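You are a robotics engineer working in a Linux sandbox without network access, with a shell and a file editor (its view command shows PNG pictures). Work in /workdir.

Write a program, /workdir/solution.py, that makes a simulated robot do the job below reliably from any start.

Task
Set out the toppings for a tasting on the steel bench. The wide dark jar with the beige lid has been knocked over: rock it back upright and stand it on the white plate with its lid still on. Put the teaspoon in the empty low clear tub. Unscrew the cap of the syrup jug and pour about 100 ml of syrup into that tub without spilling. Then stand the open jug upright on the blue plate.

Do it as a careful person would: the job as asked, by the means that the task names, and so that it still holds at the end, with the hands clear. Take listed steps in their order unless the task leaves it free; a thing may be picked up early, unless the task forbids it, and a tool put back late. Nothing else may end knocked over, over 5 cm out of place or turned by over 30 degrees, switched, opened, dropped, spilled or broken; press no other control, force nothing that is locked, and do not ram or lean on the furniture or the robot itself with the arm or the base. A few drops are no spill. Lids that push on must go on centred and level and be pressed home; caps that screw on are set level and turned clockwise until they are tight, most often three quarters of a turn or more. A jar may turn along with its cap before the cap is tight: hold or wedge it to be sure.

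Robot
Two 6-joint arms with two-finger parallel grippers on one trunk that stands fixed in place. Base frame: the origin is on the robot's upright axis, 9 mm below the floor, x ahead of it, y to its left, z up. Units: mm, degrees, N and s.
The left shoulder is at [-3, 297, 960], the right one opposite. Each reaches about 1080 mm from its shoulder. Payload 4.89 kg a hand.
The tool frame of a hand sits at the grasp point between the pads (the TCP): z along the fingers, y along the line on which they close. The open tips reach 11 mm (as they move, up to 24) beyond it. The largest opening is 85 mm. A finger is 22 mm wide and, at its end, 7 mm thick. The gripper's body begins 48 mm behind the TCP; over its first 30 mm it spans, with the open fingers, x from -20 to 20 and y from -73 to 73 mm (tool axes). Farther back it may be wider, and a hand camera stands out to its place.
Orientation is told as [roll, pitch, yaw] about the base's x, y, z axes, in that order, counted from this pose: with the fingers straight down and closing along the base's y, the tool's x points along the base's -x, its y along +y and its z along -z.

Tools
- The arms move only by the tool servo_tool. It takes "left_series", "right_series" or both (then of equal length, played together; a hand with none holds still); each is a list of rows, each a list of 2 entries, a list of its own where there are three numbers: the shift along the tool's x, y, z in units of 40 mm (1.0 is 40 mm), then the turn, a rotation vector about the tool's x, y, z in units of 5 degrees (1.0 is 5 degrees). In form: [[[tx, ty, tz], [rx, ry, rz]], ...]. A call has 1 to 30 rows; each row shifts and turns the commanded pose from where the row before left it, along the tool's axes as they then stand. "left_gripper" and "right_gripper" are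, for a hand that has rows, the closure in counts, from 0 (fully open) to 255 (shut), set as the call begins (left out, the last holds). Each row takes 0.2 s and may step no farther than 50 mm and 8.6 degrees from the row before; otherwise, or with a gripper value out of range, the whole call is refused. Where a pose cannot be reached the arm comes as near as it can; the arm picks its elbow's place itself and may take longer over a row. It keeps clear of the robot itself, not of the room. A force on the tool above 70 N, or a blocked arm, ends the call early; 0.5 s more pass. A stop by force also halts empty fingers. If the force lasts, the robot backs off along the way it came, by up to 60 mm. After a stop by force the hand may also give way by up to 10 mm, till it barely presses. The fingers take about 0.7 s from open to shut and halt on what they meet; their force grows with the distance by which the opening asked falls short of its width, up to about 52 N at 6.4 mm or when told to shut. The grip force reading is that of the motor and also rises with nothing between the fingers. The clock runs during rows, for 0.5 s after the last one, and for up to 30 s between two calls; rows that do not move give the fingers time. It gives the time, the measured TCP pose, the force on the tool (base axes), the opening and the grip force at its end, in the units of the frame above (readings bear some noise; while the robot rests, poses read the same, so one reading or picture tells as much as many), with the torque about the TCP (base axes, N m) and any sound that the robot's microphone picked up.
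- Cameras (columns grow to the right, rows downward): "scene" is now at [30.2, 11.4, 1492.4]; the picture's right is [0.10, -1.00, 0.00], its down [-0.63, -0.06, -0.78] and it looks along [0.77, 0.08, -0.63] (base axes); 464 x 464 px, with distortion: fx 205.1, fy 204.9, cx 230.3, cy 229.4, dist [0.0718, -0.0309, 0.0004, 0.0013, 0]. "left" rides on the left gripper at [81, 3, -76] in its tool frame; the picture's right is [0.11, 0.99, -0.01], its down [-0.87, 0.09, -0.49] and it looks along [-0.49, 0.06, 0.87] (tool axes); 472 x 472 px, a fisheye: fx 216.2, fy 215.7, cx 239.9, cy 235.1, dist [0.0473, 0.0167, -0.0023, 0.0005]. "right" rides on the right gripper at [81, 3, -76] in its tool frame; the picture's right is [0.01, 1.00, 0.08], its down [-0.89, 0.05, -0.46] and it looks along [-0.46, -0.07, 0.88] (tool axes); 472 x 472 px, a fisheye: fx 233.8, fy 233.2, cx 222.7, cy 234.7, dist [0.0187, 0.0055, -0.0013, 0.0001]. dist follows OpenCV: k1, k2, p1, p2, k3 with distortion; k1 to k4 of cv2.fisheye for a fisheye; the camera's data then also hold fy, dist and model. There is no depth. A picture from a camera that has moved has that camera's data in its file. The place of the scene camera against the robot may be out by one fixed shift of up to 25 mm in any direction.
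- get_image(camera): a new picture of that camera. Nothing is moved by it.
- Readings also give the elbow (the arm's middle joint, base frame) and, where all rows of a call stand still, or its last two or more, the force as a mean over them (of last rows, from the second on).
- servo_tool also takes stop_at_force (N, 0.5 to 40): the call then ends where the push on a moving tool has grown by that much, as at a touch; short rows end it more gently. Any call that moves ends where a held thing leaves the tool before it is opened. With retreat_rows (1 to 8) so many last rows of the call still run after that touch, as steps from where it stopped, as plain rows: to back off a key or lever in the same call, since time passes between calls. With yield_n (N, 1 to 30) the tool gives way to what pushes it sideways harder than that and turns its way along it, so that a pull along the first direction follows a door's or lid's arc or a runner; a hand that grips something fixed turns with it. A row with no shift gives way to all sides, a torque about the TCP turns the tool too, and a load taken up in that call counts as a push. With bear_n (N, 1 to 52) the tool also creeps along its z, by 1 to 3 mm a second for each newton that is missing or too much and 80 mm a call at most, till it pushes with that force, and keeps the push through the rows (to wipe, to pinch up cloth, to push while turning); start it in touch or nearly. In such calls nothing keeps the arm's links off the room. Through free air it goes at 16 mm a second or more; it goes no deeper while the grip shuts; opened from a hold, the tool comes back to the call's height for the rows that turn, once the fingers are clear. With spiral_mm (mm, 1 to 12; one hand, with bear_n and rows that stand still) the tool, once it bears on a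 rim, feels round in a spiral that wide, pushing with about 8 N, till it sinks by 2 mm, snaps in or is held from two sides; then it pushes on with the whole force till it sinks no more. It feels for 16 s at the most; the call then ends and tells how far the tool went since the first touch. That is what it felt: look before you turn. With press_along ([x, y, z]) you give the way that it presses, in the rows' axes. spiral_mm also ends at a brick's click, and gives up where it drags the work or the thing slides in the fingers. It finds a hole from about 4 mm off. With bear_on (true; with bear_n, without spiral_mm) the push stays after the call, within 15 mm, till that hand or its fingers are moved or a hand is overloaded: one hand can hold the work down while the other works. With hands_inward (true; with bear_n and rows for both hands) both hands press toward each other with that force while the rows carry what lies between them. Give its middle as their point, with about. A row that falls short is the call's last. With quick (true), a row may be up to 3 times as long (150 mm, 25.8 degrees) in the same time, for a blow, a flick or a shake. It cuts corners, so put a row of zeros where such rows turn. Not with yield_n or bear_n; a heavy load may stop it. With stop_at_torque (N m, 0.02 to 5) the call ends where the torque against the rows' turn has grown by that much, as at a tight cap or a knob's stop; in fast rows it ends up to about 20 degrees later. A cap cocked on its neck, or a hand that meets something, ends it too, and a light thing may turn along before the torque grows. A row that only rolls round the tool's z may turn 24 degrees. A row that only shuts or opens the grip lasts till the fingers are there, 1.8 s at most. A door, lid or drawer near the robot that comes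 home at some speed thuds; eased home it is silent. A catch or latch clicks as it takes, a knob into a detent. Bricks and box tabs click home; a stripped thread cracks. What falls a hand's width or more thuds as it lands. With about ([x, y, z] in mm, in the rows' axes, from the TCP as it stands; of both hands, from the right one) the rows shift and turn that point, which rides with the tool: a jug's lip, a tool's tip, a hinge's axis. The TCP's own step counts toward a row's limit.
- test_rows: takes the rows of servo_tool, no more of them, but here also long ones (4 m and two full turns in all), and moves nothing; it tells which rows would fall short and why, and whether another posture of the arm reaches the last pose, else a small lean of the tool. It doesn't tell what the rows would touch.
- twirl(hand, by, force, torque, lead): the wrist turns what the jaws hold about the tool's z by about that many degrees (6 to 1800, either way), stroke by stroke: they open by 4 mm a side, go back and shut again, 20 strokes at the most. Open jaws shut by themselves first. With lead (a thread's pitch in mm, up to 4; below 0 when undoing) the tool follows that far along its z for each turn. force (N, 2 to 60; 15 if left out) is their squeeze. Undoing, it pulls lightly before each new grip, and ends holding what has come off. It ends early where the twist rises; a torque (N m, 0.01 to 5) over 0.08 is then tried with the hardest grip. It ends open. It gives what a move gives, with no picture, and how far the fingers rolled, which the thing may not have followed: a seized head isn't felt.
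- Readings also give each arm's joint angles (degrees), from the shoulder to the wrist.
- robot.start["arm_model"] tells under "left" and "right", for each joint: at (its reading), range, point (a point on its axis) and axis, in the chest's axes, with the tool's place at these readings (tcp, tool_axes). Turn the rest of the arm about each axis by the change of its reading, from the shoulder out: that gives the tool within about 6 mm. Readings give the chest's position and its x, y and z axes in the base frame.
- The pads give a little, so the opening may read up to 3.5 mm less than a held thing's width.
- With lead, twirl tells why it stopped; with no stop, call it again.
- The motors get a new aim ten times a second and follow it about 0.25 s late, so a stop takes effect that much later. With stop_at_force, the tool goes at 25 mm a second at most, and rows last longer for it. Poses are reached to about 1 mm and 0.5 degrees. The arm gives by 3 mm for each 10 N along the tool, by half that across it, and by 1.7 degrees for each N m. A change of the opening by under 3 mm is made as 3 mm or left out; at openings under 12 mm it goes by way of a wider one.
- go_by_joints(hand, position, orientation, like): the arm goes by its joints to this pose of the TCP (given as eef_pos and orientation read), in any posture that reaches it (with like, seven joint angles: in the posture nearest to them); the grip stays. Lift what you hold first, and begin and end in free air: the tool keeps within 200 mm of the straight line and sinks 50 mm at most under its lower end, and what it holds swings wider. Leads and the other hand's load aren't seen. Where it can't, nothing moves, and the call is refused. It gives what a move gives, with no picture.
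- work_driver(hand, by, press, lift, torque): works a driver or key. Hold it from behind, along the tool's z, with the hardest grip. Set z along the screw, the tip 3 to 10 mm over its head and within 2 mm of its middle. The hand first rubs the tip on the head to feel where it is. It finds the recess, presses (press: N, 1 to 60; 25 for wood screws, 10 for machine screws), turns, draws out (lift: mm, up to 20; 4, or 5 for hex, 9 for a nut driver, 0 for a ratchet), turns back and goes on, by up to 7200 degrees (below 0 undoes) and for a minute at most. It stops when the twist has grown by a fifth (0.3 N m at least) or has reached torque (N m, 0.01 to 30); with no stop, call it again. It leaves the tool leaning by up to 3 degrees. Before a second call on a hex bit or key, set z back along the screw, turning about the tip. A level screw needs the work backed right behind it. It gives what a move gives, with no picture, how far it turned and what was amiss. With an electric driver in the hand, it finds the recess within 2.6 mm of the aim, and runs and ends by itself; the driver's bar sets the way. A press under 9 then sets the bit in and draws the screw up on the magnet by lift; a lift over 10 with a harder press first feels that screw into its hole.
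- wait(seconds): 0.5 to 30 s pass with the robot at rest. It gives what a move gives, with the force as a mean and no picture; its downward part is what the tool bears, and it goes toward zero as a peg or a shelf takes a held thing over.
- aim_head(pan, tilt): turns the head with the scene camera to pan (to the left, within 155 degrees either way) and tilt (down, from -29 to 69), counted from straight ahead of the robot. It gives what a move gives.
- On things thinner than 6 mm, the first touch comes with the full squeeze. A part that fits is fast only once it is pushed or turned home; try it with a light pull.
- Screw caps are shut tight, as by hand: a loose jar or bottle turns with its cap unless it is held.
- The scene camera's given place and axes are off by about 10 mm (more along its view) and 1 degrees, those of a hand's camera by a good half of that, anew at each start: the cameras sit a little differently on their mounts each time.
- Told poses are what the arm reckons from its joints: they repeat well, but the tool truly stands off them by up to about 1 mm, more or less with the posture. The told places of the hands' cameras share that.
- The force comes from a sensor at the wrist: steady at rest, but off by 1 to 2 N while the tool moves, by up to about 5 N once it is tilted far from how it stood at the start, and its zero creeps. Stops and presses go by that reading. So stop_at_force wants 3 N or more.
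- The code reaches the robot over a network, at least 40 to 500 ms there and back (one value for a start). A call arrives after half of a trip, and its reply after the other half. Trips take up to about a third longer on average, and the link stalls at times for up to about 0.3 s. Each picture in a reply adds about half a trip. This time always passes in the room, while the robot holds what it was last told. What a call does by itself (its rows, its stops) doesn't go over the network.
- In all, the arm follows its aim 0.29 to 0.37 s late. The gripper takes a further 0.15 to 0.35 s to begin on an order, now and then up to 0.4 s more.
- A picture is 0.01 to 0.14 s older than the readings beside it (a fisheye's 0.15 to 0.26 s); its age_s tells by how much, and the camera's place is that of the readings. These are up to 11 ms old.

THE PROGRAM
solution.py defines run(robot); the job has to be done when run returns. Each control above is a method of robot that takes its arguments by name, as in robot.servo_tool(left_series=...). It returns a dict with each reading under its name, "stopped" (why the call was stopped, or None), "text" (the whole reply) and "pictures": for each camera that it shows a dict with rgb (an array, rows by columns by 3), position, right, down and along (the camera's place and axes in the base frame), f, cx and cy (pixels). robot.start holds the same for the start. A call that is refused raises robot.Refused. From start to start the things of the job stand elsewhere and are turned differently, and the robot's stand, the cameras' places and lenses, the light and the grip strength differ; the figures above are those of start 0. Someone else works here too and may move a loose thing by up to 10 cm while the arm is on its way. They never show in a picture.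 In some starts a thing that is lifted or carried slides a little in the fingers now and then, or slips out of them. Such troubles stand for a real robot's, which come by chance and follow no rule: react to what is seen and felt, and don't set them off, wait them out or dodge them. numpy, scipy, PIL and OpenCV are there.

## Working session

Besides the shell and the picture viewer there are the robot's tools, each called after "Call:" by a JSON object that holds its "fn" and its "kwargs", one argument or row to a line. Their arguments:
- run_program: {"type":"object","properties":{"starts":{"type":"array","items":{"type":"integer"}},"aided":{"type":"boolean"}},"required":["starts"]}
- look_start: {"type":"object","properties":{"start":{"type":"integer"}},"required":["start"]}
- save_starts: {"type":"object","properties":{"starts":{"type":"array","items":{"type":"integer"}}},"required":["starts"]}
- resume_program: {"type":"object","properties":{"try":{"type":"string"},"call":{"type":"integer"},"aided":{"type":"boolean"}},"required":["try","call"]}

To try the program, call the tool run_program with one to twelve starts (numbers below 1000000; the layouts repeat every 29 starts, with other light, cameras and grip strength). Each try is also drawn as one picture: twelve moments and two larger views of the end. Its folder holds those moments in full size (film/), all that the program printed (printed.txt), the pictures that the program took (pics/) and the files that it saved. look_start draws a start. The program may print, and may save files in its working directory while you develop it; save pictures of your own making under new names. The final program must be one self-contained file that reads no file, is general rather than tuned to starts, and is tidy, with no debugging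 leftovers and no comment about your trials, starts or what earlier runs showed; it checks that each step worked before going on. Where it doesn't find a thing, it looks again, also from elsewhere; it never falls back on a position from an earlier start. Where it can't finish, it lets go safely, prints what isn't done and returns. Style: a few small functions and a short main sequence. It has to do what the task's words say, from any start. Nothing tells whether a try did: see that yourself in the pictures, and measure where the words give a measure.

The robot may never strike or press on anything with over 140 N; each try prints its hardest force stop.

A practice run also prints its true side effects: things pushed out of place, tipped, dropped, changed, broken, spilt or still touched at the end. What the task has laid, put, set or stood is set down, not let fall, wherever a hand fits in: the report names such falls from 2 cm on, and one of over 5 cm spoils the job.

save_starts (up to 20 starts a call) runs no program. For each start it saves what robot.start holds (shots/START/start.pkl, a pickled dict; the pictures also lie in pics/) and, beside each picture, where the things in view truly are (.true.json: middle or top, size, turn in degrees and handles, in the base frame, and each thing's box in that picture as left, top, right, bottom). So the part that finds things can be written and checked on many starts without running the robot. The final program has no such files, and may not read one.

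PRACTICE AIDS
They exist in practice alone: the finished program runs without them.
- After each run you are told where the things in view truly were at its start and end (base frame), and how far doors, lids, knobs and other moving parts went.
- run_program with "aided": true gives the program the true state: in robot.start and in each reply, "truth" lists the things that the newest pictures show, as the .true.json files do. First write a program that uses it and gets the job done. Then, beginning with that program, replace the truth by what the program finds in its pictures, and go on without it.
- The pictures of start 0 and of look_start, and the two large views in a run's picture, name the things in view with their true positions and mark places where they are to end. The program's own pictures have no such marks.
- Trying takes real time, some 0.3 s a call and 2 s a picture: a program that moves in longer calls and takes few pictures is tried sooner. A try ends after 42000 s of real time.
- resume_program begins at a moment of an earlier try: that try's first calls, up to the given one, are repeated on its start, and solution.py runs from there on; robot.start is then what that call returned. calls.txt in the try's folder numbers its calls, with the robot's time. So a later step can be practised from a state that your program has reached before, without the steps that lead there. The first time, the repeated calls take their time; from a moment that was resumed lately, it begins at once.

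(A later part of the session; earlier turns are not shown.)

Call:
{"fn": "run_program", "kwargs": {
  "starts": [203,204,205,206,207,208,209,210,212,213,221,222],
  "aided": true
}}

```text
start 203: the program ran to its end; ended at 685 s after 317 calls; force stops 0; side effects: none; picture: runs/052_start203/film.png
truly, at the start (base frame, mm): hazelnut spread jar middle [785.0, 167.0, 904.0], turned 95.0 degrees; side plate middle [765.0, 332.0, 869.0], turned -107.0 degrees; maple syrup jug middle [760.0, -9.0, 961.0], turned -146.0 degrees; portion tub middle [716.0, -272.0, 889.0], turned 53.0 degrees; side plate middle [1022.0, 15.0, 869.0], turned -164.0 degrees; teaspoon middle [948.0, -385.0, 866.0], turned 100.0 degrees; jug cap middle [763.0, -7.0, 1057.0], turned -96.0 degrees
truly, at the end (base frame, mm): hazelnut spread jar middle [765.0, 334.0, 942.0], turned 130.0 degrees; side plate middle [765.0, 332.0, 869.0], turned -107.0 degrees; maple syrup jug middle [1025.0, 20.0, 967.0], turned 115.0 degrees; portion tub middle [716.0, -271.0, 889.0], turned 52.0 degrees; side plate middle [1022.0, 15.0, 869.0], turned -164.0 degrees; teaspoon middle [718.0, -291.0, 905.0], turned 104.0 degrees
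truly, parts that move: sample drawer slides from 0 (shut) to 360 (open) mm: 0 at the start, 0 to 0 on the way, 0 at the end; shop scale tare button slides from 0 (shut) to 2 (open) mm: -0 at the start, -0 to -0 on the way, -0 at the end; sealer time dial turns from 0 (shut) to 180 (open) degrees: 0 at the start, 0 to 0 on the way, 0 at the end; sealer arm turns from 0 (shut) to 20 (open) degrees: -0 at the start, -0 to -0 on the way, -0 at the end; ticket drawer slides from 0 (shut) to 360 (open) mm: 0 at the start, 0 to 0 on the way, 0 at the end
[315 t676 p63] The tasting is set out, with about 98 ml of syrup. <99m>

start 204: the program ran to its end; ended at 656 s after 287 calls; force stops 0; side effects: none; picture: runs/052_start204/film.png
truly, at the start (base frame, mm): hazelnut spread jar middle [841.0, 165.0, 901.0], turned 82.0 degrees; side plate middle [815.0, 454.0, 865.0], turned -91.0 degrees; maple syrup jug middle [833.0, -11.0, 958.0], turned 165.0 degrees; portion tub middle [741.0, -433.0, 886.0], turned -108.0 degrees; side plate middle [1009.0, -75.0, 865.0], turned 2.0 degrees; teaspoon middle [945.0, -224.0, 862.0], turned 17.0 degrees
truly, at the end (base frame, mm): hazelnut spread jar middle [814.0, 455.0, 939.0], turned 101.0 degrees; side plate middle [815.0, 454.0, 865.0], turned -91.0 degrees; maple syrup jug middle [1008.0, -73.0, 964.0], turned 109.0 degrees; portion tub middle [741.0, -433.0, 886.0], turned -109.0 degrees; side plate middle [1009.0, -75.0, 865.0], turned 2.0 degrees; teaspoon middle [720.0, -441.0, 901.0], turned 19.0 degrees
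truly, parts that move: sample drawer slides from 0 (shut) to 360 (open) mm: 0 at the start, 0 to 0 on the way, 0 at the end; shop scale tare button slides from 0 (shut) to 2 (open) mm: -0 at the start, -0 to -0 on the way, -0 at the end; ticket drawer slides from 0 (shut) to 360 (open) mm: 0 at the start, 0 to 0 on the way, 0 at the end; sealer time dial turns from 0 (shut) to 180 (open) degrees: 0 at the start, 0 to 0 on the way, 0 at the end; sealer arm turns from 0 (shut) to 20 (open) degrees: -0 at the start, -0 to -0 on the way, -0 at the end; print key slides from 0 (shut) to 2 (open) mm: -0 at the start, -0 to -0 on the way, -0 at the end
[285 t646 p56] The tasting is set out, with about 98 ml of syrup. <85m>

start 205: the simulator could not run this start; take another

start 206: the simulator could not run this start; take another

start 207: the program crashed; ended at 1351 s after 700 calls; force stops 0; side effects: maple tipped; spilled 473 ml or g; portion tub was pushed out of place; maple was dropped, not set down; something was spilt; picture: runs/052_start207/film.png
truly, at the start (base frame, mm): hazelnut spread jar middle [807.0, 234.0, 897.0], turned 96.0 degrees; side plate middle [751.0, 424.0, 860.0], turned -83.0 degrees; maple syrup jug middle [666.0, -14.0, 953.0], turned -102.0 degrees; portion tub middle [731.0, -226.0, 881.0], turned -45.0 degrees; side plate middle [924.0, 11.0, 860.0], turned 92.0 degrees; teaspoon middle [957.0, -317.0, 858.0], turned 98.0 degrees; jug cap middle [667.0, -10.0, 1049.0], turned -36.0 degrees
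truly, at the end (base frame, mm): hazelnut spread jar middle [751.0, 425.0, 934.0], turned 105.0 degrees; side plate middle [751.0, 424.0, 860.0], turned -83.0 degrees; maple syrup jug middle [806.0, -160.0, 904.0], turned 31.0 degrees; portion tub middle [697.0, -318.0, 881.0], turned -116.0 degrees; side plate middle [924.0, 11.0, 860.0], turned 92.0 degrees; teaspoon middle [686.0, -335.0, 896.0], turned 61.0 degrees
truly, parts that move: sample drawer slides from 0 (shut) to 360 (open) mm: 0 at the start, 0 to 0 on the way, 0 at the end; shop scale tare button slides from 0 (shut) to 2 (open) mm: -0 at the start, -0 to -0 on the way, -0 at the end; sealer time dial turns from 0 (shut) to 180 (open) degrees: 0 at the start, 0 to 0 on the way, 0 at the end; sealer arm turns from 0 (shut) to 20 (open) degrees: -0 at the start, -0 to -0 on the way, -0 at the end; ticket drawer slides from 0 (shut) to 360 (open) mm: 0 at the start, 0 to 0 on the way, 0 at the end; label printer lid turns from 0 (shut) to 100 (open) degrees: -0 at the start, -0 to -0 on the way, -0 at the end; print key slides from 0 (shut) to 2 (open) mm: -0 at the start, -0 to -0 on the way, -0 at the end; sweets key slides from 0 (shut) to 2 (open) mm: -0 at the start, -0 to -0 on the way, -0 at the end
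Traceback (most recent call last):
  File "solution.py", line 1433, in run
    try: _run(REC)
         ~~~~^^^^^
  File "solution.py", line 1345, in run
    persist(STEPS[undone[0]], bench)
    ~~~~~~~^^^^^^^^^^^^^^^^^^^^^^^^^
  File "solution.py", line 1391, in g
    try: r = f(*a, **k)
             ~^^^^^^^^^
  File "solution.py", line 1331, in persist
    if step(bench):
       ~~~~^^^^^^^
  File "solution.py", line 1298, in pour_syrup
    bench.locate("open jug")
    ~~~~~~~~~~~~^^^^^^^^^^^^
  File "solution.py", line 678, in locate
    return self.note(names, sightings) or self.hunt(names, self.survey())
                                                           ~~~~~~~~~~~^^
  File "solution.py", line 1391, in g
    try: r = f(*a, **k)
             ~^^^^^^^^^
  File "solution.py", line 613, in survey
    return [self.look(self.spot(850, left), 500, 58, side) for left in (420, 150, -100, -300, -500)]
            ~~~~~~~~~^^^^^^^^^^^^^^^^^^^^^^^^^^^^^^^^^^^^^
  File "solution.py", line 603, in look
    self.go(arm, pose)
    ~~~~~~~^^^^^^^^^^^
  File "solution.py", line 574, in go
    self.park(other)
    ~~~~~~~~~^^^^^^^
  File "solution.py", line 568, in park
    arm.travel((arm.mirror @ PARKED, DOWN), self.level + OVERHEAD)
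    ~~~~~~~~~~^^^^^^^^^^^^^^^^^^^^^^^^^^^^^^^^^^^^^^^^^^^^^^^^^^^^
  File "solution.py", line 189, in travel
    self.move(*[self.forward(q) for a, b in zip(stops, stops[1:])
    ~~~~~~~~~^^^^^^^^^^^^^^^^^^^^^^^^^^^^^^^^^^^^^^^^^^^^^^^^^^^^
  File "solution.py", line 173, in move
    why = self.follow(poses, **options)
  File "solution.py", line 165, in follow
    self.send(rows[first:first + 30], **options)
    ~~~~~~~~~^^^^^^^^^^^^^^^^^^^^^^^^^^^^^^^^^^^
  File "solution.py", line 151, in send
    self.reply = self.robot.servo_tool(**{f"{self.name}_series": rows}, **options)
                 ~~~~~~~~~~~~~~~~~~~~~^^^^^^^^^^^^^^^^^^^^^^^^^^^^^^^^^^^^^^^^^^^^
  File "solution.py", line 1373, in g
    assert s.n < 700, 'dev limit'
           ^^^^^^^^^
AssertionError: dev limit

start 208: the program ran to its end; ended at 535 s after 273 calls; force stops 0; side effects: none; picture: runs/052_start208/film.png
truly, at the start (base frame, mm): hazelnut spread jar middle [809.0, 49.0, 894.0], turned 99.0 degrees; side plate middle [903.0, 220.0, 859.0], turned 72.0 degrees; maple syrup jug middle [850.0, -75.0, 951.0], turned 51.0 degrees; portion tub middle [758.0, -331.0, 879.0], turned -173.0 degrees; side plate middle [943.0, -309.0, 859.0], turned -102.0 degrees; teaspoon middle [725.0, -518.0, 856.0], turned -4.0 degrees; jar lid middle [740.0, 38.0, 894.0], turned 99.0 degrees
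truly, at the end (base frame, mm): hazelnut spread jar middle [904.0, 221.0, 932.0], turned 68.0 degrees; side plate middle [903.0, 220.0, 859.0], turned 72.0 degrees; maple syrup jug middle [943.0, -302.0, 957.0], turned 120.0 degrees; portion tub middle [759.0, -331.0, 879.0], turned -172.0 degrees; side plate middle [943.0, -309.0, 859.0], turned -102.0 degrees; teaspoon middle [739.0, -335.0, 894.0], turned 11.0 degrees
truly, parts that move: sample drawer slides from 0 (shut) to 360 (open) mm: 0 at the start, 0 to 0 on the way, 0 at the end; shop scale tare button slides from 0 (shut) to 2 (open) mm: -0 at the start, -0 to -0 on the way, -0 at the end; sealer time dial turns from 0 (shut) to 180 (open) degrees: 0 at the start, 0 to 0 on the way, 0 at the end; sealer arm turns from 0 (shut) to 20 (open) degrees: -0 at the start, -0 to -0 on the way, -0 at the end; ticket drawer slides from 0 (shut) to 360 (open) mm: 0 at the start, 0 to 0 on the way, 0 at the end
[271 t526 p55] The tasting is set out, with about 98 ml of syrup. <99m>

start 209: the program ran to its end; ended at 750 s after 317 calls; force stops 0; side effects: none; picture: runs/052_start209/film.png
truly, at the start (base frame, mm): hazelnut spread jar middle [894.0, 82.0, 894.0], turned 98.0 degrees; side plate middle [763.0, 282.0, 858.0], turned -164.0 degrees; maple syrup jug middle [759.0, 59.0, 950.0], turned -119.0 degrees; portion tub middle [723.0, -410.0, 878.0], turned 132.0 degrees; side plate middle [1033.0, -197.0, 858.0], turned -59.0 degrees; teaspoon middle [868.0, -574.0, 855.0], turned -151.0 degrees
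truly, at the end (base frame, mm): hazelnut spread jar middle [766.0, 279.0, 932.0], turned 106.0 degrees; side plate middle [763.0, 282.0, 858.0], turned -164.0 degrees; maple syrup jug middle [1029.0, -196.0, 957.0], turned 130.0 degrees; portion tub middle [723.0, -410.0, 878.0], turned 132.0 degrees; side plate middle [1033.0, -197.0, 858.0], turned -59.0 degrees; teaspoon middle [743.0, -409.0, 893.0], turned -180.0 degrees
truly, parts that move: sample drawer slides from 0 (shut) to 360 (open) mm: 0 at the start, 0 to 0 on the way, 0 at the end; sealer arm turns from 0 (shut) to 20 (open) degrees: -0 at the start, -0 to -0 on the way, -0 at the end; sealer time dial turns from 0 (shut) to 180 (open) degrees: 0 at the start, 0 to 0 on the way, 0 at the end; shop scale tare button slides from 0 (shut) to 2 (open) mm: -0 at the start, -0 to -0 on the way, -0 at the end; ticket drawer slides from 0 (shut) to 360 (open) mm: 0 at the start, 0 to 0 on the way, 0 at the end
[315 t741 p60] The tasting is set out, with about 97 ml of syrup. <96m>

start 210: the program ran to its end; ended at 761 s after 348 calls; force stops 0; side effects: none; picture: runs/052_start210/film.png
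truly, at the start (base frame, mm): hazelnut spread jar middle [709.0, 175.0, 908.0], turned 89.0 degrees; side plate middle [713.0, 187.0, 864.0], turned 152.0 degrees; maple syrup jug middle [727.0, -114.0, 957.0], turned 123.0 degrees; portion tub middle [838.0, -330.0, 885.0], turned 93.0 degrees; side plate middle [931.0, -152.0, 864.0], turned 96.0 degrees; teaspoon middle [812.0, -532.0, 862.0], turned -80.0 degrees; jug cap middle [729.0, -118.0, 1052.0], turned 123.0 degrees
truly, at the end (base frame, mm): hazelnut spread jar middle [716.0, 182.0, 938.0], turned 90.0 degrees; side plate middle [714.0, 182.0, 864.0], turned 158.0 degrees; maple syrup jug middle [930.0, -150.0, 963.0], turned 139.0 degrees; portion tub middle [838.0, -330.0, 885.0], turned 93.0 degrees; side plate middle [931.0, -152.0, 864.0], turned 96.0 degrees; teaspoon middle [857.0, -323.0, 900.0], turned -154.0 degrees
truly, parts that move: sample drawer slides from 0 (shut) to 360 (open) mm: 0 at the start, 0 to 0 on the way, 0 at the end; sealer time dial turns from 0 (shut) to 180 (open) degrees: 0 at the start, 0 to 0 on the way, 0 at the end; sealer arm turns from 0 (shut) to 20 (open) degrees: -0 at the start, -0 to -0 on the way, -0 at the end; shop scale tare button slides from 0 (shut) to 2 (open) mm: -0 at the start, -0 to -0 on the way, -0 at the end; print key slides from 0 (shut) to 2 (open) mm: -0 at the start, -0 to -0 on the way, -0 at the end; sweets key slides from 0 (shut) to 2 (open) mm: -0 at the start, -0 to -0 on the way, -0 at the end; label printer lid turns from 0 (shut) to 100 (open) degrees: -0 at the start, -0 to -0 on the way, -0 at the end; pastry key slides from 0 (shut) to 2 (open) mm: -0 at the start, -0 to -0 on the way, -0 at the end
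[346 t752 p78] The tasting is set out, with about 101 ml of syrup. <94m>

start 212: the program ran to its end; ended at 539 s after 281 calls; force stops 0; side effects: none; picture: runs/052_start212/film.png
truly, at the start (base frame, mm): hazelnut spread jar middle [794.0, 101.0, 887.0], turned 83.0 degrees; side plate middle [796.0, 406.0, 851.0], turned -158.0 degrees; maple syrup jug middle [663.0, -80.0, 944.0], turned -59.0 degrees; portion tub middle [655.0, -258.0, 871.0], turned 39.0 degrees; side plate middle [965.0, -184.0, 851.0], turned -120.0 degrees; teaspoon middle [752.0, -466.0, 848.0], turned 164.0 degrees; jug cap middle [661.0, -77.0, 1040.0], turned 26.0 degrees; jar lid middle [724.0, 110.0, 887.0], turned 83.0 degrees
truly, at the end (base frame, mm): hazelnut spread jar middle [796.0, 409.0, 925.0], turned 95.0 degrees; side plate middle [796.0, 406.0, 851.0], turned -158.0 degrees; maple syrup jug middle [965.0, -184.0, 950.0], turned 133.0 degrees; portion tub middle [656.0, -258.0, 871.0], turned 39.0 degrees; side plate middle [965.0, -185.0, 851.0], turned -120.0 degrees; teaspoon middle [675.0, -263.0, 887.0], turned 165.0 degrees
truly, parts that move: sample drawer slides from 0 (shut) to 360 (open) mm: 0 at the start, 0 to 0 on the way, 0 at the end; shop scale tare button slides from 0 (shut) to 2 (open) mm: -0 at the start, -0 to -0 on the way, -0 at the end; ticket drawer slides from 0 (shut) to 360 (open) mm: 0 at the start, 0 to 0 on the way, 0 at the end; sealer time dial turns from 0 (shut) to 180 (open) degrees: 0 at the start, 0 to 0 on the way, 0 at the end; sealer arm turns from 0 (shut) to 20 (open) degrees: -0 at the start, -0 to -0 on the way, -0 at the end; print key slides from 0 (shut) to 2 (open) mm: -0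 at the start, -0 to -0 on the way, -0 at the end
[280 t533 p58] The tasting is set out, with about 95 ml of syrup. <83m>

start 213: the program ran to its end; ended at 629 s after 279 calls; force stops 0; side effects: none; picture: runs/052_start213/film.png
truly, at the start (base frame, mm): hazelnut spread jar middle [797.0, 325.0, 899.0], turned 87.0 degrees; side plate middle [681.0, 711.0, 864.0], turned 132.0 degrees; maple syrup jug middle [668.0, -8.0, 956.0], turned -80.0 degrees; portion tub middle [944.0, -273.0, 884.0], turned 136.0 degrees; side plate middle [897.0, 124.0, 864.0], turned -75.0 degrees; teaspoon middle [800.0, -269.0, 861.0], turned 163.0 degrees; jug cap middle [667.0, -4.0, 1053.0], turned -10.0 degrees
truly, at the end (base frame, mm): hazelnut spread jar middle [682.0, 713.0, 938.0], turned 100.0 degrees; side plate middle [681.0, 711.0, 864.0], turned 132.0 degrees; maple syrup jug middle [897.0, 125.0, 963.0], turned 147.0 degrees; portion tub middle [944.0, -273.0, 884.0], turned 137.0 degrees; side plate middle [897.0, 125.0, 864.0], turned -75.0 degrees; teaspoon middle [966.0, -279.0, 900.0], turned 164.0 degrees; mini oven door middle [104.0, -776.0, 1017.0], turned to -0.0 degrees (shut 0.0, open 88.0); jar lid middle [682.0, 713.0, 1008.0], turned 100.0 degrees
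truly, parts that move: mini oven door turns from 0 (shut) to 88 (open) degrees: -0 at the start, -0 to -0 on the way, -0 at the end; sample drawer slides from 0 (shut) to 360 (open) mm: 0 at the start, 0 to 0 on the way, 0 at the end; ticket drawer slides from 0 (shut) to 360 (open) mm: 0 at the start, 0 to 0 on the way, 0 at the end; shop scale tare button slides from 0 (shut) to 2 (open) mm: -0 at the start, -0 to -0 on the way, -0 at the end; sealer time dial turns from 0 (shut) to 180 (open) degrees: 0 at the start, 0 to 0 on the way, 0 at the end; sealer arm turns from 0 (shut) to 20 (open) degrees: -0 at the start, -0 to -0 on the way, -0 at the end; print key slides from 0 (shut) to 2 (open) mm: -0 at the start, -0 to -0 on the way, -0 at the end; sweets key slides from 0 (shut) to 2 (open) mm: -0 at the start, -0 to -0 on the way, -0 at the end
[277 t619 p56] The tasting is set out, with about 98 ml of syrup. <97m>

start 221: the program ran to its end; ended at 588 s after 303 calls; force stops 0; side effects: none; picture: runs/052_start221/film.png
truly, at the start (base frame, mm): hazelnut spread jar middle [836.0, 156.0, 893.0], turned 84.0 degrees; side plate middle [778.0, 472.0, 857.0], turned 72.0 degrees; maple syrup jug middle [743.0, 52.0, 949.0], turned -116.0 degrees; portion tub middle [738.0, -548.0, 877.0], turned -175.0 degrees; side plate middle [1012.0, -179.0, 857.0], turned 33.0 degrees; teaspoon middle [874.0, -526.0, 854.0], turned 110.0 degrees; jug cap middle [745.0, 56.0, 1045.0], turned -116.0 degrees
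truly, at the end (base frame, mm): hazelnut spread jar middle [777.0, 475.0, 930.0], turned 112.0 degrees; side plate middle [778.0, 472.0, 857.0], turned 72.0 degrees; maple syrup jug middle [1012.0, -173.0, 955.0], turned 89.0 degrees; portion tub middle [738.0, -548.0, 877.0], turned -175.0 degrees; side plate middle [1012.0, -179.0, 857.0], turned 33.0 degrees; teaspoon middle [743.0, -568.0, 892.0], turned 108.0 degrees
truly, parts that move: sample drawer slides from 0 (shut) to 360 (open) mm: 0 at the start, 0 to 0 on the way, 0 at the end; ticket drawer slides from 0 (shut) to 360 (open) mm: 0 at the start, 0 to 0 on the way, 0 at the end; shop scale tare button slides from 0 (shut) to 2 (open) mm: -0 at the start, -0 to -0 on the way, -0 at the end; sealer time dial turns from 0 (shut) to 180 (open) degrees: 0 at the start, 0 to 0 on the way, 0 at the end; sealer arm turns from 0 (shut) to 20 (open) degrees: -0 at the start, -0 to -0 on the way, -0 at the end; print key slides from 0 (shut) to 2 (open) mm: -0 at the start, -0 to -0 on the way, -0 at the end; sweets key slides from 0 (shut) to 2 (open) mm: -0 at the start, -0 to -0 on the way, -0 at the end
[301 t580 p61] The tasting is set out, with about 100 ml of syrup. <76m>

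start 222: the program ran to its end; ended at 641 s after 301 calls; force stops 0; side effects: none; picture: runs/052_start222/film.png
truly, at the start (base frame, mm): hazelnut spread jar middle [778.0, -454.0, 896.0], turned 48.0 degrees; side plate middle [937.0, -172.0, 860.0], turned 32.0 degrees; maple syrup jug middle [615.0, -421.0, 952.0], turned -94.0 degrees; portion tub middle [272.0, -854.0, 880.0], turned -70.0 degrees; side plate middle [714.0, -776.0, 860.0], turned 135.0 degrees; teaspoon middle [416.0, -892.0, 857.0], turned 42.0 degrees; jug cap middle [616.0, -417.0, 1049.0], turned -25.0 degrees
truly, at the end (base frame, mm): hazelnut spread jar middle [940.0, -169.0, 934.0], turned -79.0 degrees; side plate middle [937.0, -172.0, 860.0], turned 32.0 degrees; maple syrup jug middle [716.0, -774.0, 959.0], turned 56.0 degrees; portion tub middle [272.0, -854.0, 880.0], turned -70.0 degrees; side plate middle [714.0, -776.0, 860.0], turned 135.0 degrees; teaspoon middle [257.0, -871.0, 896.0], turned 41.0 degrees; jug cap middle [402.0, -696.0, 860.0], turned 93.0 degrees
truly, parts that move: sample drawer slides from 0 (shut) to 360 (open) mm: 0 at the start, 0 to 0 on the way, 0 at the end; shop scale tare button slides from 0 (shut) to 2 (open) mm: -0 at the start, -0 to -0 on the way, -0 at the end; ticket drawer slides from 0 (shut) to 360 (open) mm: 0 at the start, 0 to 0 on the way, 0 at the end; sealer time dial turns from 0 (shut) to 180 (open) degrees: 0 at the start, 0 to 0 on the way, 0 at the end; sealer arm turns from 0 (shut) to 20 (open) degrees: -0 at the start, -0 to -0 on the way, -0 at the end; print key slides from 0 (shut) to 2 (open) mm: -0 at the start, -0 to -0 on the way, -0 at the end
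[300 t636 p60] The tasting is set out, with about 95 ml of syrup. <85m>
```

```bash
cd /workdir && ls runs | tail -15 && cat runs/052_start207/log.txt | head -150
```

```text
048_start199
048_start202
049_start196
050_start2
051_start196
052_start203
052_start204
052_start207
052_start208
052_start209
052_start210
052_start212
052_start213
052_start221
052_start222
[0 t0 p-1] ===== take_stock <0m>
[20 t37 p5] see jug 1.44 [666.  -10.6 850.5] 256 err [-0.8 -0.6  0.5] -2 tilt 0 <1m>
[24 t49 p6] see lying jar 1.65 [738.4 227.  850.5] 9 err [1.1 0.3 6.5] 3 tilt 90 <2m>
[27 t53 p7] see white plate 1.95 [752.6 425.  850.5] 0 err [1.6 1.  0.5]  tilt 0 <2m>
[30 t58 p8] see blue plate 2.47 [925.1  10.8 850.5] 0 err [ 1.1 -0.2  0.5]  tilt 0 <2m>
[34 t70 p9] see spoon 1.28 [ 952.3 -275.5  850.5] 98 err [ 1.9 -5.1  0.5] 0 tilt 0 <2m>
[37 t77 p10] see tub 1.59 [ 727.3 -227.7  850.5] 0 err [-3.7 -1.7  0.5]  tilt 0 <2m>
[40 t88 p10] STOP stopped in row 24 (right hand): the force on the tool changed by as much as was asked; the commanded pose now  <3m>
[42 t91 p10] level 850.5 850.3 [850.0] <3m>
[42 t91 p10] ===== stand_jar <3m>
[46 t101 p11] see white plate 1.95 [753.4 423.7 850.3] 0 err [ 2.4 -0.3  0.3]  tilt 0 <3m>
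[49 t104 p12] see lying jar 1.62 [738.5 227.  850.3] 9 err [1.1 0.3 6.3] 3 tilt 90 <3m>
[49 t104 p12] approach lying jar left pitch 50 <3m>
[52 t108 p13] DEV hover lying jar 0.85 [ 0.1 -0.5  0. ] <3m>
[56 t114 p13] grip 81.3 53.3 <4m>
[64 t132 p14] see white plate 1.94 [753.1 424.6 850.3] 0 err [2.1 0.6 0.3]  tilt 0 <4m>
[67 t136 p15] see jar 1.71 [939.9 255.8 850.3] 0 err [-0.1  0.8  0.3]  tilt 0 <4m>
[67 t136 p15] approach jar left pitch 70 <4m>
[70 t141 p16] DEV hover jar 0.7 [ 2.4 -0.3  0. ] <5m>
[74 t147 p16] grip 80.6 54.3 <5m>
[78 t154 p17] DEV target white plate 0.38 [-2.5  0.4  0. ] <5m>
[86 t165 p18] see white plate 1.15 [753.5 424.  850.3] 0 err [ 2.5 -0.   0.3]  tilt 0 <5m>
[89 t168 p19] see jar 1.73 [751.8 424.6 856.3] 0 err [ 0.8 -0.4 -0.7]  tilt 0 <5m>
[89 t168 p19] ===== put_spoon <5m>
[93 t176 p20] see tub 1.59 [ 727.3 -227.7  850.3] 0 err [-3.7 -1.7  0.3]  tilt 0 <6m>
[96 t180 p21] DEV leaning 0.02 [ 730.3 -224.7   88. ] <6m>
[99 t186 p22] see spoon 1.27 [ 951.4 -274.4  850.3] 99 err [ 1.  -4.   0.3] 1 tilt 0 <6m>
[99 t186 p22] approach spoon right pitch 71 <6m>
[102 t191 p23] DEV hover spoon 0.64 [ 1.5 -1.6  0. ] <6m>
[106 t198 p23] grip 6.7 54.3 <6m>
[110 t206 p24] DEV target tub 0.3 [ 3.6 -5.2  0. ] <6m>
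[118 t222 p25] see tub 1.57 [ 725.8 -226.2  850.3] 0 err [-3.2 -2.2  0.3]  tilt 0 <7m>
[121 t226 p26] DEV leaning 0.92 [ 722.8 -226.2  116. ] <7m>
[121 t226 p26] ===== open_syrup <7m>
[124 t229 p27] see tub 1.58 [ 725.3 -225.4  850.3] 0 err [-3.7 -1.4  0.3]  tilt 0 <7m>
[127 t233 p28] see jug 1.44 [666.  -10.4 850.3] 254 err [-0.8 -0.3  0.3] -4 tilt 0 <7m>
[127 t233 p28] approach jug right pitch 90 <7m>
[131 t243 p29] DEV hover jug 0.56 [ 3.  -0.7  0. ] <7m>
[135 t250 p29] grip 40.3 53.9 <8m>
[145 t268 p30] see tub 1.60 [ 725.3 -225.4  850.3] 0 err [-3.7 -1.4  0.3]  tilt 0 <8m>
[148 t274 p31] see jug 1.66 [ 782.8 -106.6  850.3] 140 err [0.8 1.  0.3] 1 tilt 0 <9m>
[148 t274 p31] approach jug right pitch 90 <9m>
[151 t278 p32] DEV hover jug 0.78 [-2.  -1.4  0. ] <9m>
[155 t285 p32] grip 40.6 53.2 <9m>
[156 t288 p32] DEV loosen 10 -0.05 [-1.9 -4.6 18.8] 53.0 <9m>
[162 t299 p32] grip 40.3 54.0 <10m>
[168 t317 p32] grip 40.6 53.3 <10m>
[172 t327 p32] DEV lift 1 1.3299999999999998 40.6 <11m>
[182 t347 p33] see tub 1.59 [ 725.3 -225.4  850.3] 0 err [-3.7 -1.4  0.3]  tilt 0 <12m>
[185 t352 p34] see open jug 1.39 [ 782.2 -106.5  850.3] 141 err [1.1 1.1 0.3] 2 tilt 0 <12m>
[185 t352 p34] ===== pour_syrup <12m>
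[188 t358 p35] see tub 1.60 [ 725.3 -225.4  850.3] 0 err [-3.7 -1.4  0.3]  tilt 0 <12m>
[191 t362 p36] see cap 1.77 [699.9 -18.6 850.3] 0 err [-3.1 -1.6  0.3]  tilt 0 <12m>
[194 t367 p37] see open jug 1.38 [ 782.2 -106.1  850.3] 141 err [1.1 1.5 0.3] 2 tilt 0 <12m>
[194 t367 p37] approach open jug right pitch 45 <12m>
[198 t377 p38] DEV hover open jug 0.96 [ 1.8 -5.2  0. ] <13m>
[202 t384 p38] pinch 9.9 16.3 <13m>
[203 t390 p38] STOP stopped in row 30 (right hand): the held thing left the tool; the commanded pose is now the measured one <15m>
[205 t394 p38] NOTE right hand out of reach, approached as far as the arm can row 6 (row 6: joint 3 at its end (1 is at the shoulder); short by 12.0 mm and 0.0 degrees) <26m>
[206 t395 p38] Looking again, as the right arm stopped in row 30 (right hand): the held thing left the tool; the commanded pose is now the measured one. <34m>
[212 t404 p40] see tub 1.53 [ 694.1 -315.7  850.3] 0 err [-2.9  2.3  0.3]  tilt 0 <73m>
[215 t408 p41] DEV leaning 0.67 [ 694.1 -315.7   60. ] <91m>
[218 t413 p42] see cap 1.67 [698.4 -12.6 850.3] 0 err [-2.6  0.4  0.3]  tilt 0 <99m>
[221 t416 p43] WEAK open jug 0.65 [722.2 -46.  850.3] 22 err [-80.4 116.1  14.3] -9 tilt 90 <99m>
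[224 t419 p44] WEAK open jug 0.61 [ 800.8 -124.8  850.3] 112 err [-1.8 37.3 14.3] 82 tilt 90 <100m>
[227 t427 p45] WEAK open jug 0.60 [ 788.  -138.6  850.3] 151 err [-14.6  23.4  14.3] 120 tilt 90 <100m>
[247 t466 p51] WEAK open jug 0.51 [1090.7 -361.9  850.3] 127 err [ 288.1 -199.8   14.3] 96 tilt 90 <101m>
[247 t466 p51] Looking again, as no camera can get to see that place. <101m>
[250 t472 p52] see tub 1.57 [ 691.8 -322.2  850.3] 0 err [-5.2 -4.2  0.3]  tilt 0 <102m>
[253 t477 p53] see cap 1.69 [698.4 -17.6 850.3] 0 err [-2.6 -4.6  0.3]  tilt 0 <102m>
[256 t480 p54] WEAK open jug 0.61 [724.3 -73.1 850.3] 298 err [-78.3  88.9  14.3] -94 tilt 90 <102m>
[259 t486 p55] WEAK open jug 0.64 [722.7 -46.  850.3] 22 err [-79.9 116.1  14.3] -9 tilt 90 <102m>
[262 t489 p56] WEAK open jug 0.61 [ 800.2 -125.1  850.3] 111 err [-2.4 36.9 14.3] 80 tilt 90 <102m>
[283 t532 p62] WEAK open jug 0.50 [981.6 529.2 850.3] 188 err [179.  691.2  14.3] 157 tilt 90 <104m>
[283 t532 p62] Looking again, as no camera can get to see that place. <104m>
[287 t542 p63] see tub 1.63 [ 692.8 -318.2  850.3] 0 err [-4.2 -0.2  0.3]  tilt 0 <104m>
[290 t546 p64] see cap 1.76 [697.3 -15.1 850.3] 0 err [-3.7 -2.1  0.3]  tilt 0 <104m>
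[293 t551 p65] WEAK open jug 0.62 [ 800.7 -125.1  850.3] 111 err [-1.9 36.9 14.3] 80 tilt 90 <105m>
[296 t558 p66] WEAK open jug 0.61 [724.7 -73.2 850.3] 298 err [-77.9  88.8  14.3] -94 tilt 90 <105m>
[299 t564 p67] WEAK open jug 0.64 [722.7 -45.7 850.3] 320 err [-79.9 116.3  14.3] -71 tilt 90 <105m>
[320 t608 p73] WEAK open jug 0.56 [968.4 648.4 850.3] 173 err [165.8 810.4  14.3] 142 tilt 90 <107m>
[324 t623 p74] WEAK open jug 0.51 [1091.  -361.9  850.3] 127 err [ 288.4 -199.9   14.3] 96 tilt 90 <107m>
[324 t623 p74] Looking again, as no camera can get to see that place. <107m>
[328 t633 p75] see tub 1.61 [ 693.8 -316.   850.3] 0 err [-3.2  2.   0.3]  tilt 0 <108m>
[331 t637 p76] see cap 1.66 [698.9 -12.6 850.3] 0 err [-2.1  0.4  0.3]  tilt 0 <108m>
[334 t640 p77] WEAK open jug 0.65 [723.2 -46.1 850.3] 297 err [-79.4 115.9  14.3] -94 tilt 90 <108m>
[337 t643 p78] WEAK open jug 0.62 [ 799.7 -125.3  850.3] 109 err [-2.9 36.8 14.3] 78 tilt 90 <108m>
[340 t650 p79] WEAK open jug 0.61 [725.2 -73.6 850.3] 297 err [-77.4  88.4  14.3] -94 tilt 90 <108m>
[361 t693 p85] WEAK open jug 0.52 [999.2 716.8 850.3] 104 err [196.7 878.9  14.3] 73 tilt 90 <110m>
[365 t704 p86] WEAK open jug 0.66 [684.7 -11.1 850.3] 289 err [-117.9  151.    14.3] -102 tilt 90 <110m>
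[369 t717 p87] WEAK open jug 0.55 [1292.6 -267.1  850.3] 200 err [ 490.  -105.    14.3] 169 tilt 90 <111m>
[373 t730 p88] WEAK open jug 0.57 [786.1  -7.2 856.3] 165 err [-16.5 154.8  20.3] 134 tilt 90 <111m>
[377 t742 p89] WEAK open jug 0.45 [909.4 560.  856.3] 257 err [106.9 722.   20.3] -134 tilt 90 <112m>
[380 t744 p90] WEAK open jug 0.32 [813.2 442.  856.3] 141 err [ 10.6 604.   20.3] 110 tilt 90 <112m>
[384 t752 p91] WEAK open jug 0.53 [ 758.6 -198.7  850.3] 108 err [-44.  -36.7  14.3] 77 tilt 90 <112m>
[387 t758 p92] WEAK open jug 0.60 [ 799.7 -125.6  850.3] 149 err [-2.9 36.4 14.3] 118 tilt 90 <112m>
[390 t764 p93] WEAK open jug 0.55 [ 759.8 -198.5  850.3] 110 err [-42.8 -36.4  14.3] 80 tilt 90 <113m>
[393 t768 p94] WEAK open jug 0.70 [700.9 -10.6 850.3] 269 err [-101.7  151.5   14.3] -122 tilt 90 <113m>
[413 t807 p100] WEAK open jug 0.47 [1094.2 -368.1  850.3] 127 err [ 291.6 -206.    14.3] 96 tilt 90 <114m>
[416 t811 p101] WEAK open jug 0.59 [1289.9 -249.3  850.3] 240 err [487.3 -87.3  14.3] -150 tilt 90 <114m>
[416 t811 p101] Looking again, as no camera can get to see that place. <114m>
[420 t822 p102] see tub 1.56 [ 692.1 -322.3  850.3] 0 err [-4.9 -4.3  0.3]  tilt 0 <115m>
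[423 t826 p103] see cap 1.65 [698.9 -17.6 850.3] 0 err [-2.1 -4.6  0.3]  tilt 0 <115m>
[426 t830 p104] WEAK open jug 0.62 [ 788.7 -138.6  850.3] 107 err [-13.9  23.4  14.3] 76 tilt 90 <115m>
[429 t836 p105] WEAK open jug 0.64 [723.2 -45.7 850.3] 22 err [-79.4 116.3  14.3] -9 tilt 90 <115m>
[432 t839 p106] WEAK open jug 0.59 [742.2 -56.1 850.3] 290 err [-60.4 105.9  14.3] -102 tilt 90 <115m>
[455 t879 p113] WEAK open jug 0.69 [693.8 -10.6 850.3] 269 err [-108.7  151.5   14.3] -122 tilt 90 <117m>
[460 t895 p114] WEAK open jug 0.38 [1186.5  679.   850.3] 81 err [384.  841.1  14.3] 50 tilt 90 <118m>
[466 t912 p115] WEAK open jug 0.54 [1120.  -166.2  850.3] 305 err [317.4  -4.1  14.3] -86 tilt 90 <118m>
[470 t926 p116] WEAK open jug 0.57 [786.1  -7.2 856.3] 164 err [-16.5 154.8  20.3] 133 tilt 90 <119m>
[474 t937 p117] WEAK open jug 0.45 [909.  558.  856.3] 257 err [106.4 720.   20.3] -134 tilt 90 <119m>
[477 t939 p118] WEAK open jug 0.45 [909.3 562.1 856.3] 258 err [106.7 724.2  20.3] -133 tilt 90 <119m>
[481 t948 p119] WEAK open jug 0.53 [ 760.6 -198.7  850.3] 111 err [-42.  -36.7  14.3] 80 tilt 90 <119m>
[484 t953 p120] WEAK open jug 0.59 [ 801.2 -125.1  850.3] 112 err [-1.4 36.9 14.3] 82 tilt 90 <120m>
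[487 t959 p121] WEAK open jug 0.52 [ 759.1 -199.8  850.3] 111 err [-43.5 -37.7  14.3] 80 tilt 90 <120m>
[490 t964 p122] WEAK open jug 0.70 [701.4 -12.9 850.3] 267 err [-101.2  149.1   14.3] -124 tilt 90 <120m>
[507 t992 p127] Looking again, as no camera can get to see that place. <121m>
[510 t999 p128] see tub 1.65 [ 693.  -318.3  850.3] 0 err [-4.  -0.3  0.3]  tilt 0 <121m>
[513 t1002 p129] see cap 1.79 [697.9 -15.1 850.3] 0 err [-3.1 -2.1  0.3]  tilt 0 <122m>
[516 t1008 p130] WEAK open jug 0.65 [ 801.  -125.6  850.3] 111 err [-1.5 36.4 14.3] 80 tilt 90 <122m>
[519 t1015 p131] WEAK open jug 0.62 [ 789.  -138.8  850.3] 108 err [-13.6  23.3  14.3] 77 tilt 90 <122m>
[522 t1021 p132] WEAK open jug 0.63 [723.3 -45.7 850.3] 285 err [-79.3 116.3  14.3] -106 tilt 90 <122m>
[544 t1066 p138] WEAK open jug 0.61 [989.6 353.2 850.3] 172 err [187.1 515.2  14.3] 141 tilt 90 <124m>
[544 t1066 p138] Looking again, as no camera can get to see that place. <124m>
[549 t1079 p139] see tub 1.61 [ 693.8 -315.8  850.3] 0 err [-3.2  2.2  0.3]  tilt 0 <124m>
[552 t1083 p140] see cap 1.69 [698.3 -12.7 850.3] 0 err [-2.7  0.3  0.3]  tilt 0 <125m>
[555 t1087 p141] WEAK open jug 0.65 [723.2 -45.6 850.3] 297 err [-79.4 116.4  14.3] -94 tilt 90 <125m>
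[558 t1090 p142] WEAK open jug 0.61 [ 800.2 -125.1  850.3] 148 err [-2.4 36.9 14.3] 117 tilt 90 <125m>
[561 t1097 p143] WEAK open jug 0.62 [725.7 -73.7 850.3] 297 err [-76.9  88.3  14.3] -94 tilt 90 <125m>
[578 t1126 p148] Looking again, as no camera can get to see that place. <126m>
[581 t1133 p149] see tub 1.57 [ 692.  -321.8  850.3] 0 err [-5.  -3.8  0.3]  tilt 0 <127m>
[584 t1137 p150] see cap 1.69 [698.3 -17.7 850.3] 0 err [-2.7 -4.7  0.3]  tilt 0 <127m>
[587 t1140 p151] WEAK open jug 0.60 [725.7 -73.7 850.3] 297 err [-76.9  88.3  14.3] -94 tilt 90 <127m>
[590 t1147 p152] WEAK open jug 0.65 [724.2 -45.6 850.3] 261 err [-78.4 116.4  14.3] -130 tilt 90 <127m>
[593 t1150 p153] WEAK open jug 0.61 [ 800.7 -125.6  850.3] 148 err [-1.9 36.4 14.3] 117 tilt 90 <127m>
[614 t1193 p159] WEAK open jug 0.47 [1177.6  664.1  850.3] 291 err [375.1 826.2  14.3] -100 tilt 90 <129m>
[617 t1197 p160] WEAK open jug 0.32 [1032.3  294.9  850.3] 276 err [229.8 457.   14.3] -115 tilt 90 <129m>
[620 t1202 p161] WEAK open jug 0.68 [682.7 -11.7 850.3] 288 err [-119.9  150.4   14.3] -104 tilt 90 <129m>
[624 t1214 p162] WEAK open jug 0.56 [795.6  -6.6 856.3] 169 err [ -7.  155.5  20.3] 138 tilt 90 <130m>
[628 t1225 p163] WEAK open jug 0.35 [892.5 555.  856.3] 60 err [ 89.9 717.   20.3] 29 tilt 90 <130m>
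[631 t1227 p164] WEAK open jug 0.45 [908.8 562.6 856.3] 258 err [106.2 724.7  20.3] -132 tilt 90 <130m>
[635 t1236 p165] WEAK open jug 0.55 [ 760.  -198.2  850.3] 111 err [-42.6 -36.2  14.3] 80 tilt 90 <130m>
[638 t1242 p166] WEAK open jug 0.59 [742.7 -56.6 850.3] 290 err [-59.9 105.4  14.3] -102 tilt 90 <131m>
[641 t1247 p167] WEAK open jug 0.53 [ 760.  -201.3  850.3] 111 err [-42.6 -39.2  14.3] 80 tilt 90 <131m>
[644 t1252 p168] WEAK open jug 0.69 [701.7 -12.7 850.3] 267 err [-100.9  149.4   14.3] -124 tilt 90 <131m>
[667 t1289 p175] WEAK open jug 0.67 [696.8  -1.3 850.3] 272 err [-105.8  160.7   14.3] -118 tilt 90 <132m>
[670 t1294 p176] WEAK open jug 0.48 [1093.  -367.5  850.3] 127 err [ 290.5 -205.4   14.3] 96 tilt 90 <133m>
[670 t1294 p176] Looking again, as no camera can get to see that place. <133m>
[674 t1304 p177] see tub 1.61 [ 693.5 -321.3  850.3] 0 err [-3.5 -3.3  0.3]  tilt 0 <133m>
[677 t1308 p178] see cap 1.77 [697.8 -15.2 850.3] 0 err [-3.2 -2.2  0.3]  tilt 0 <133m>
```

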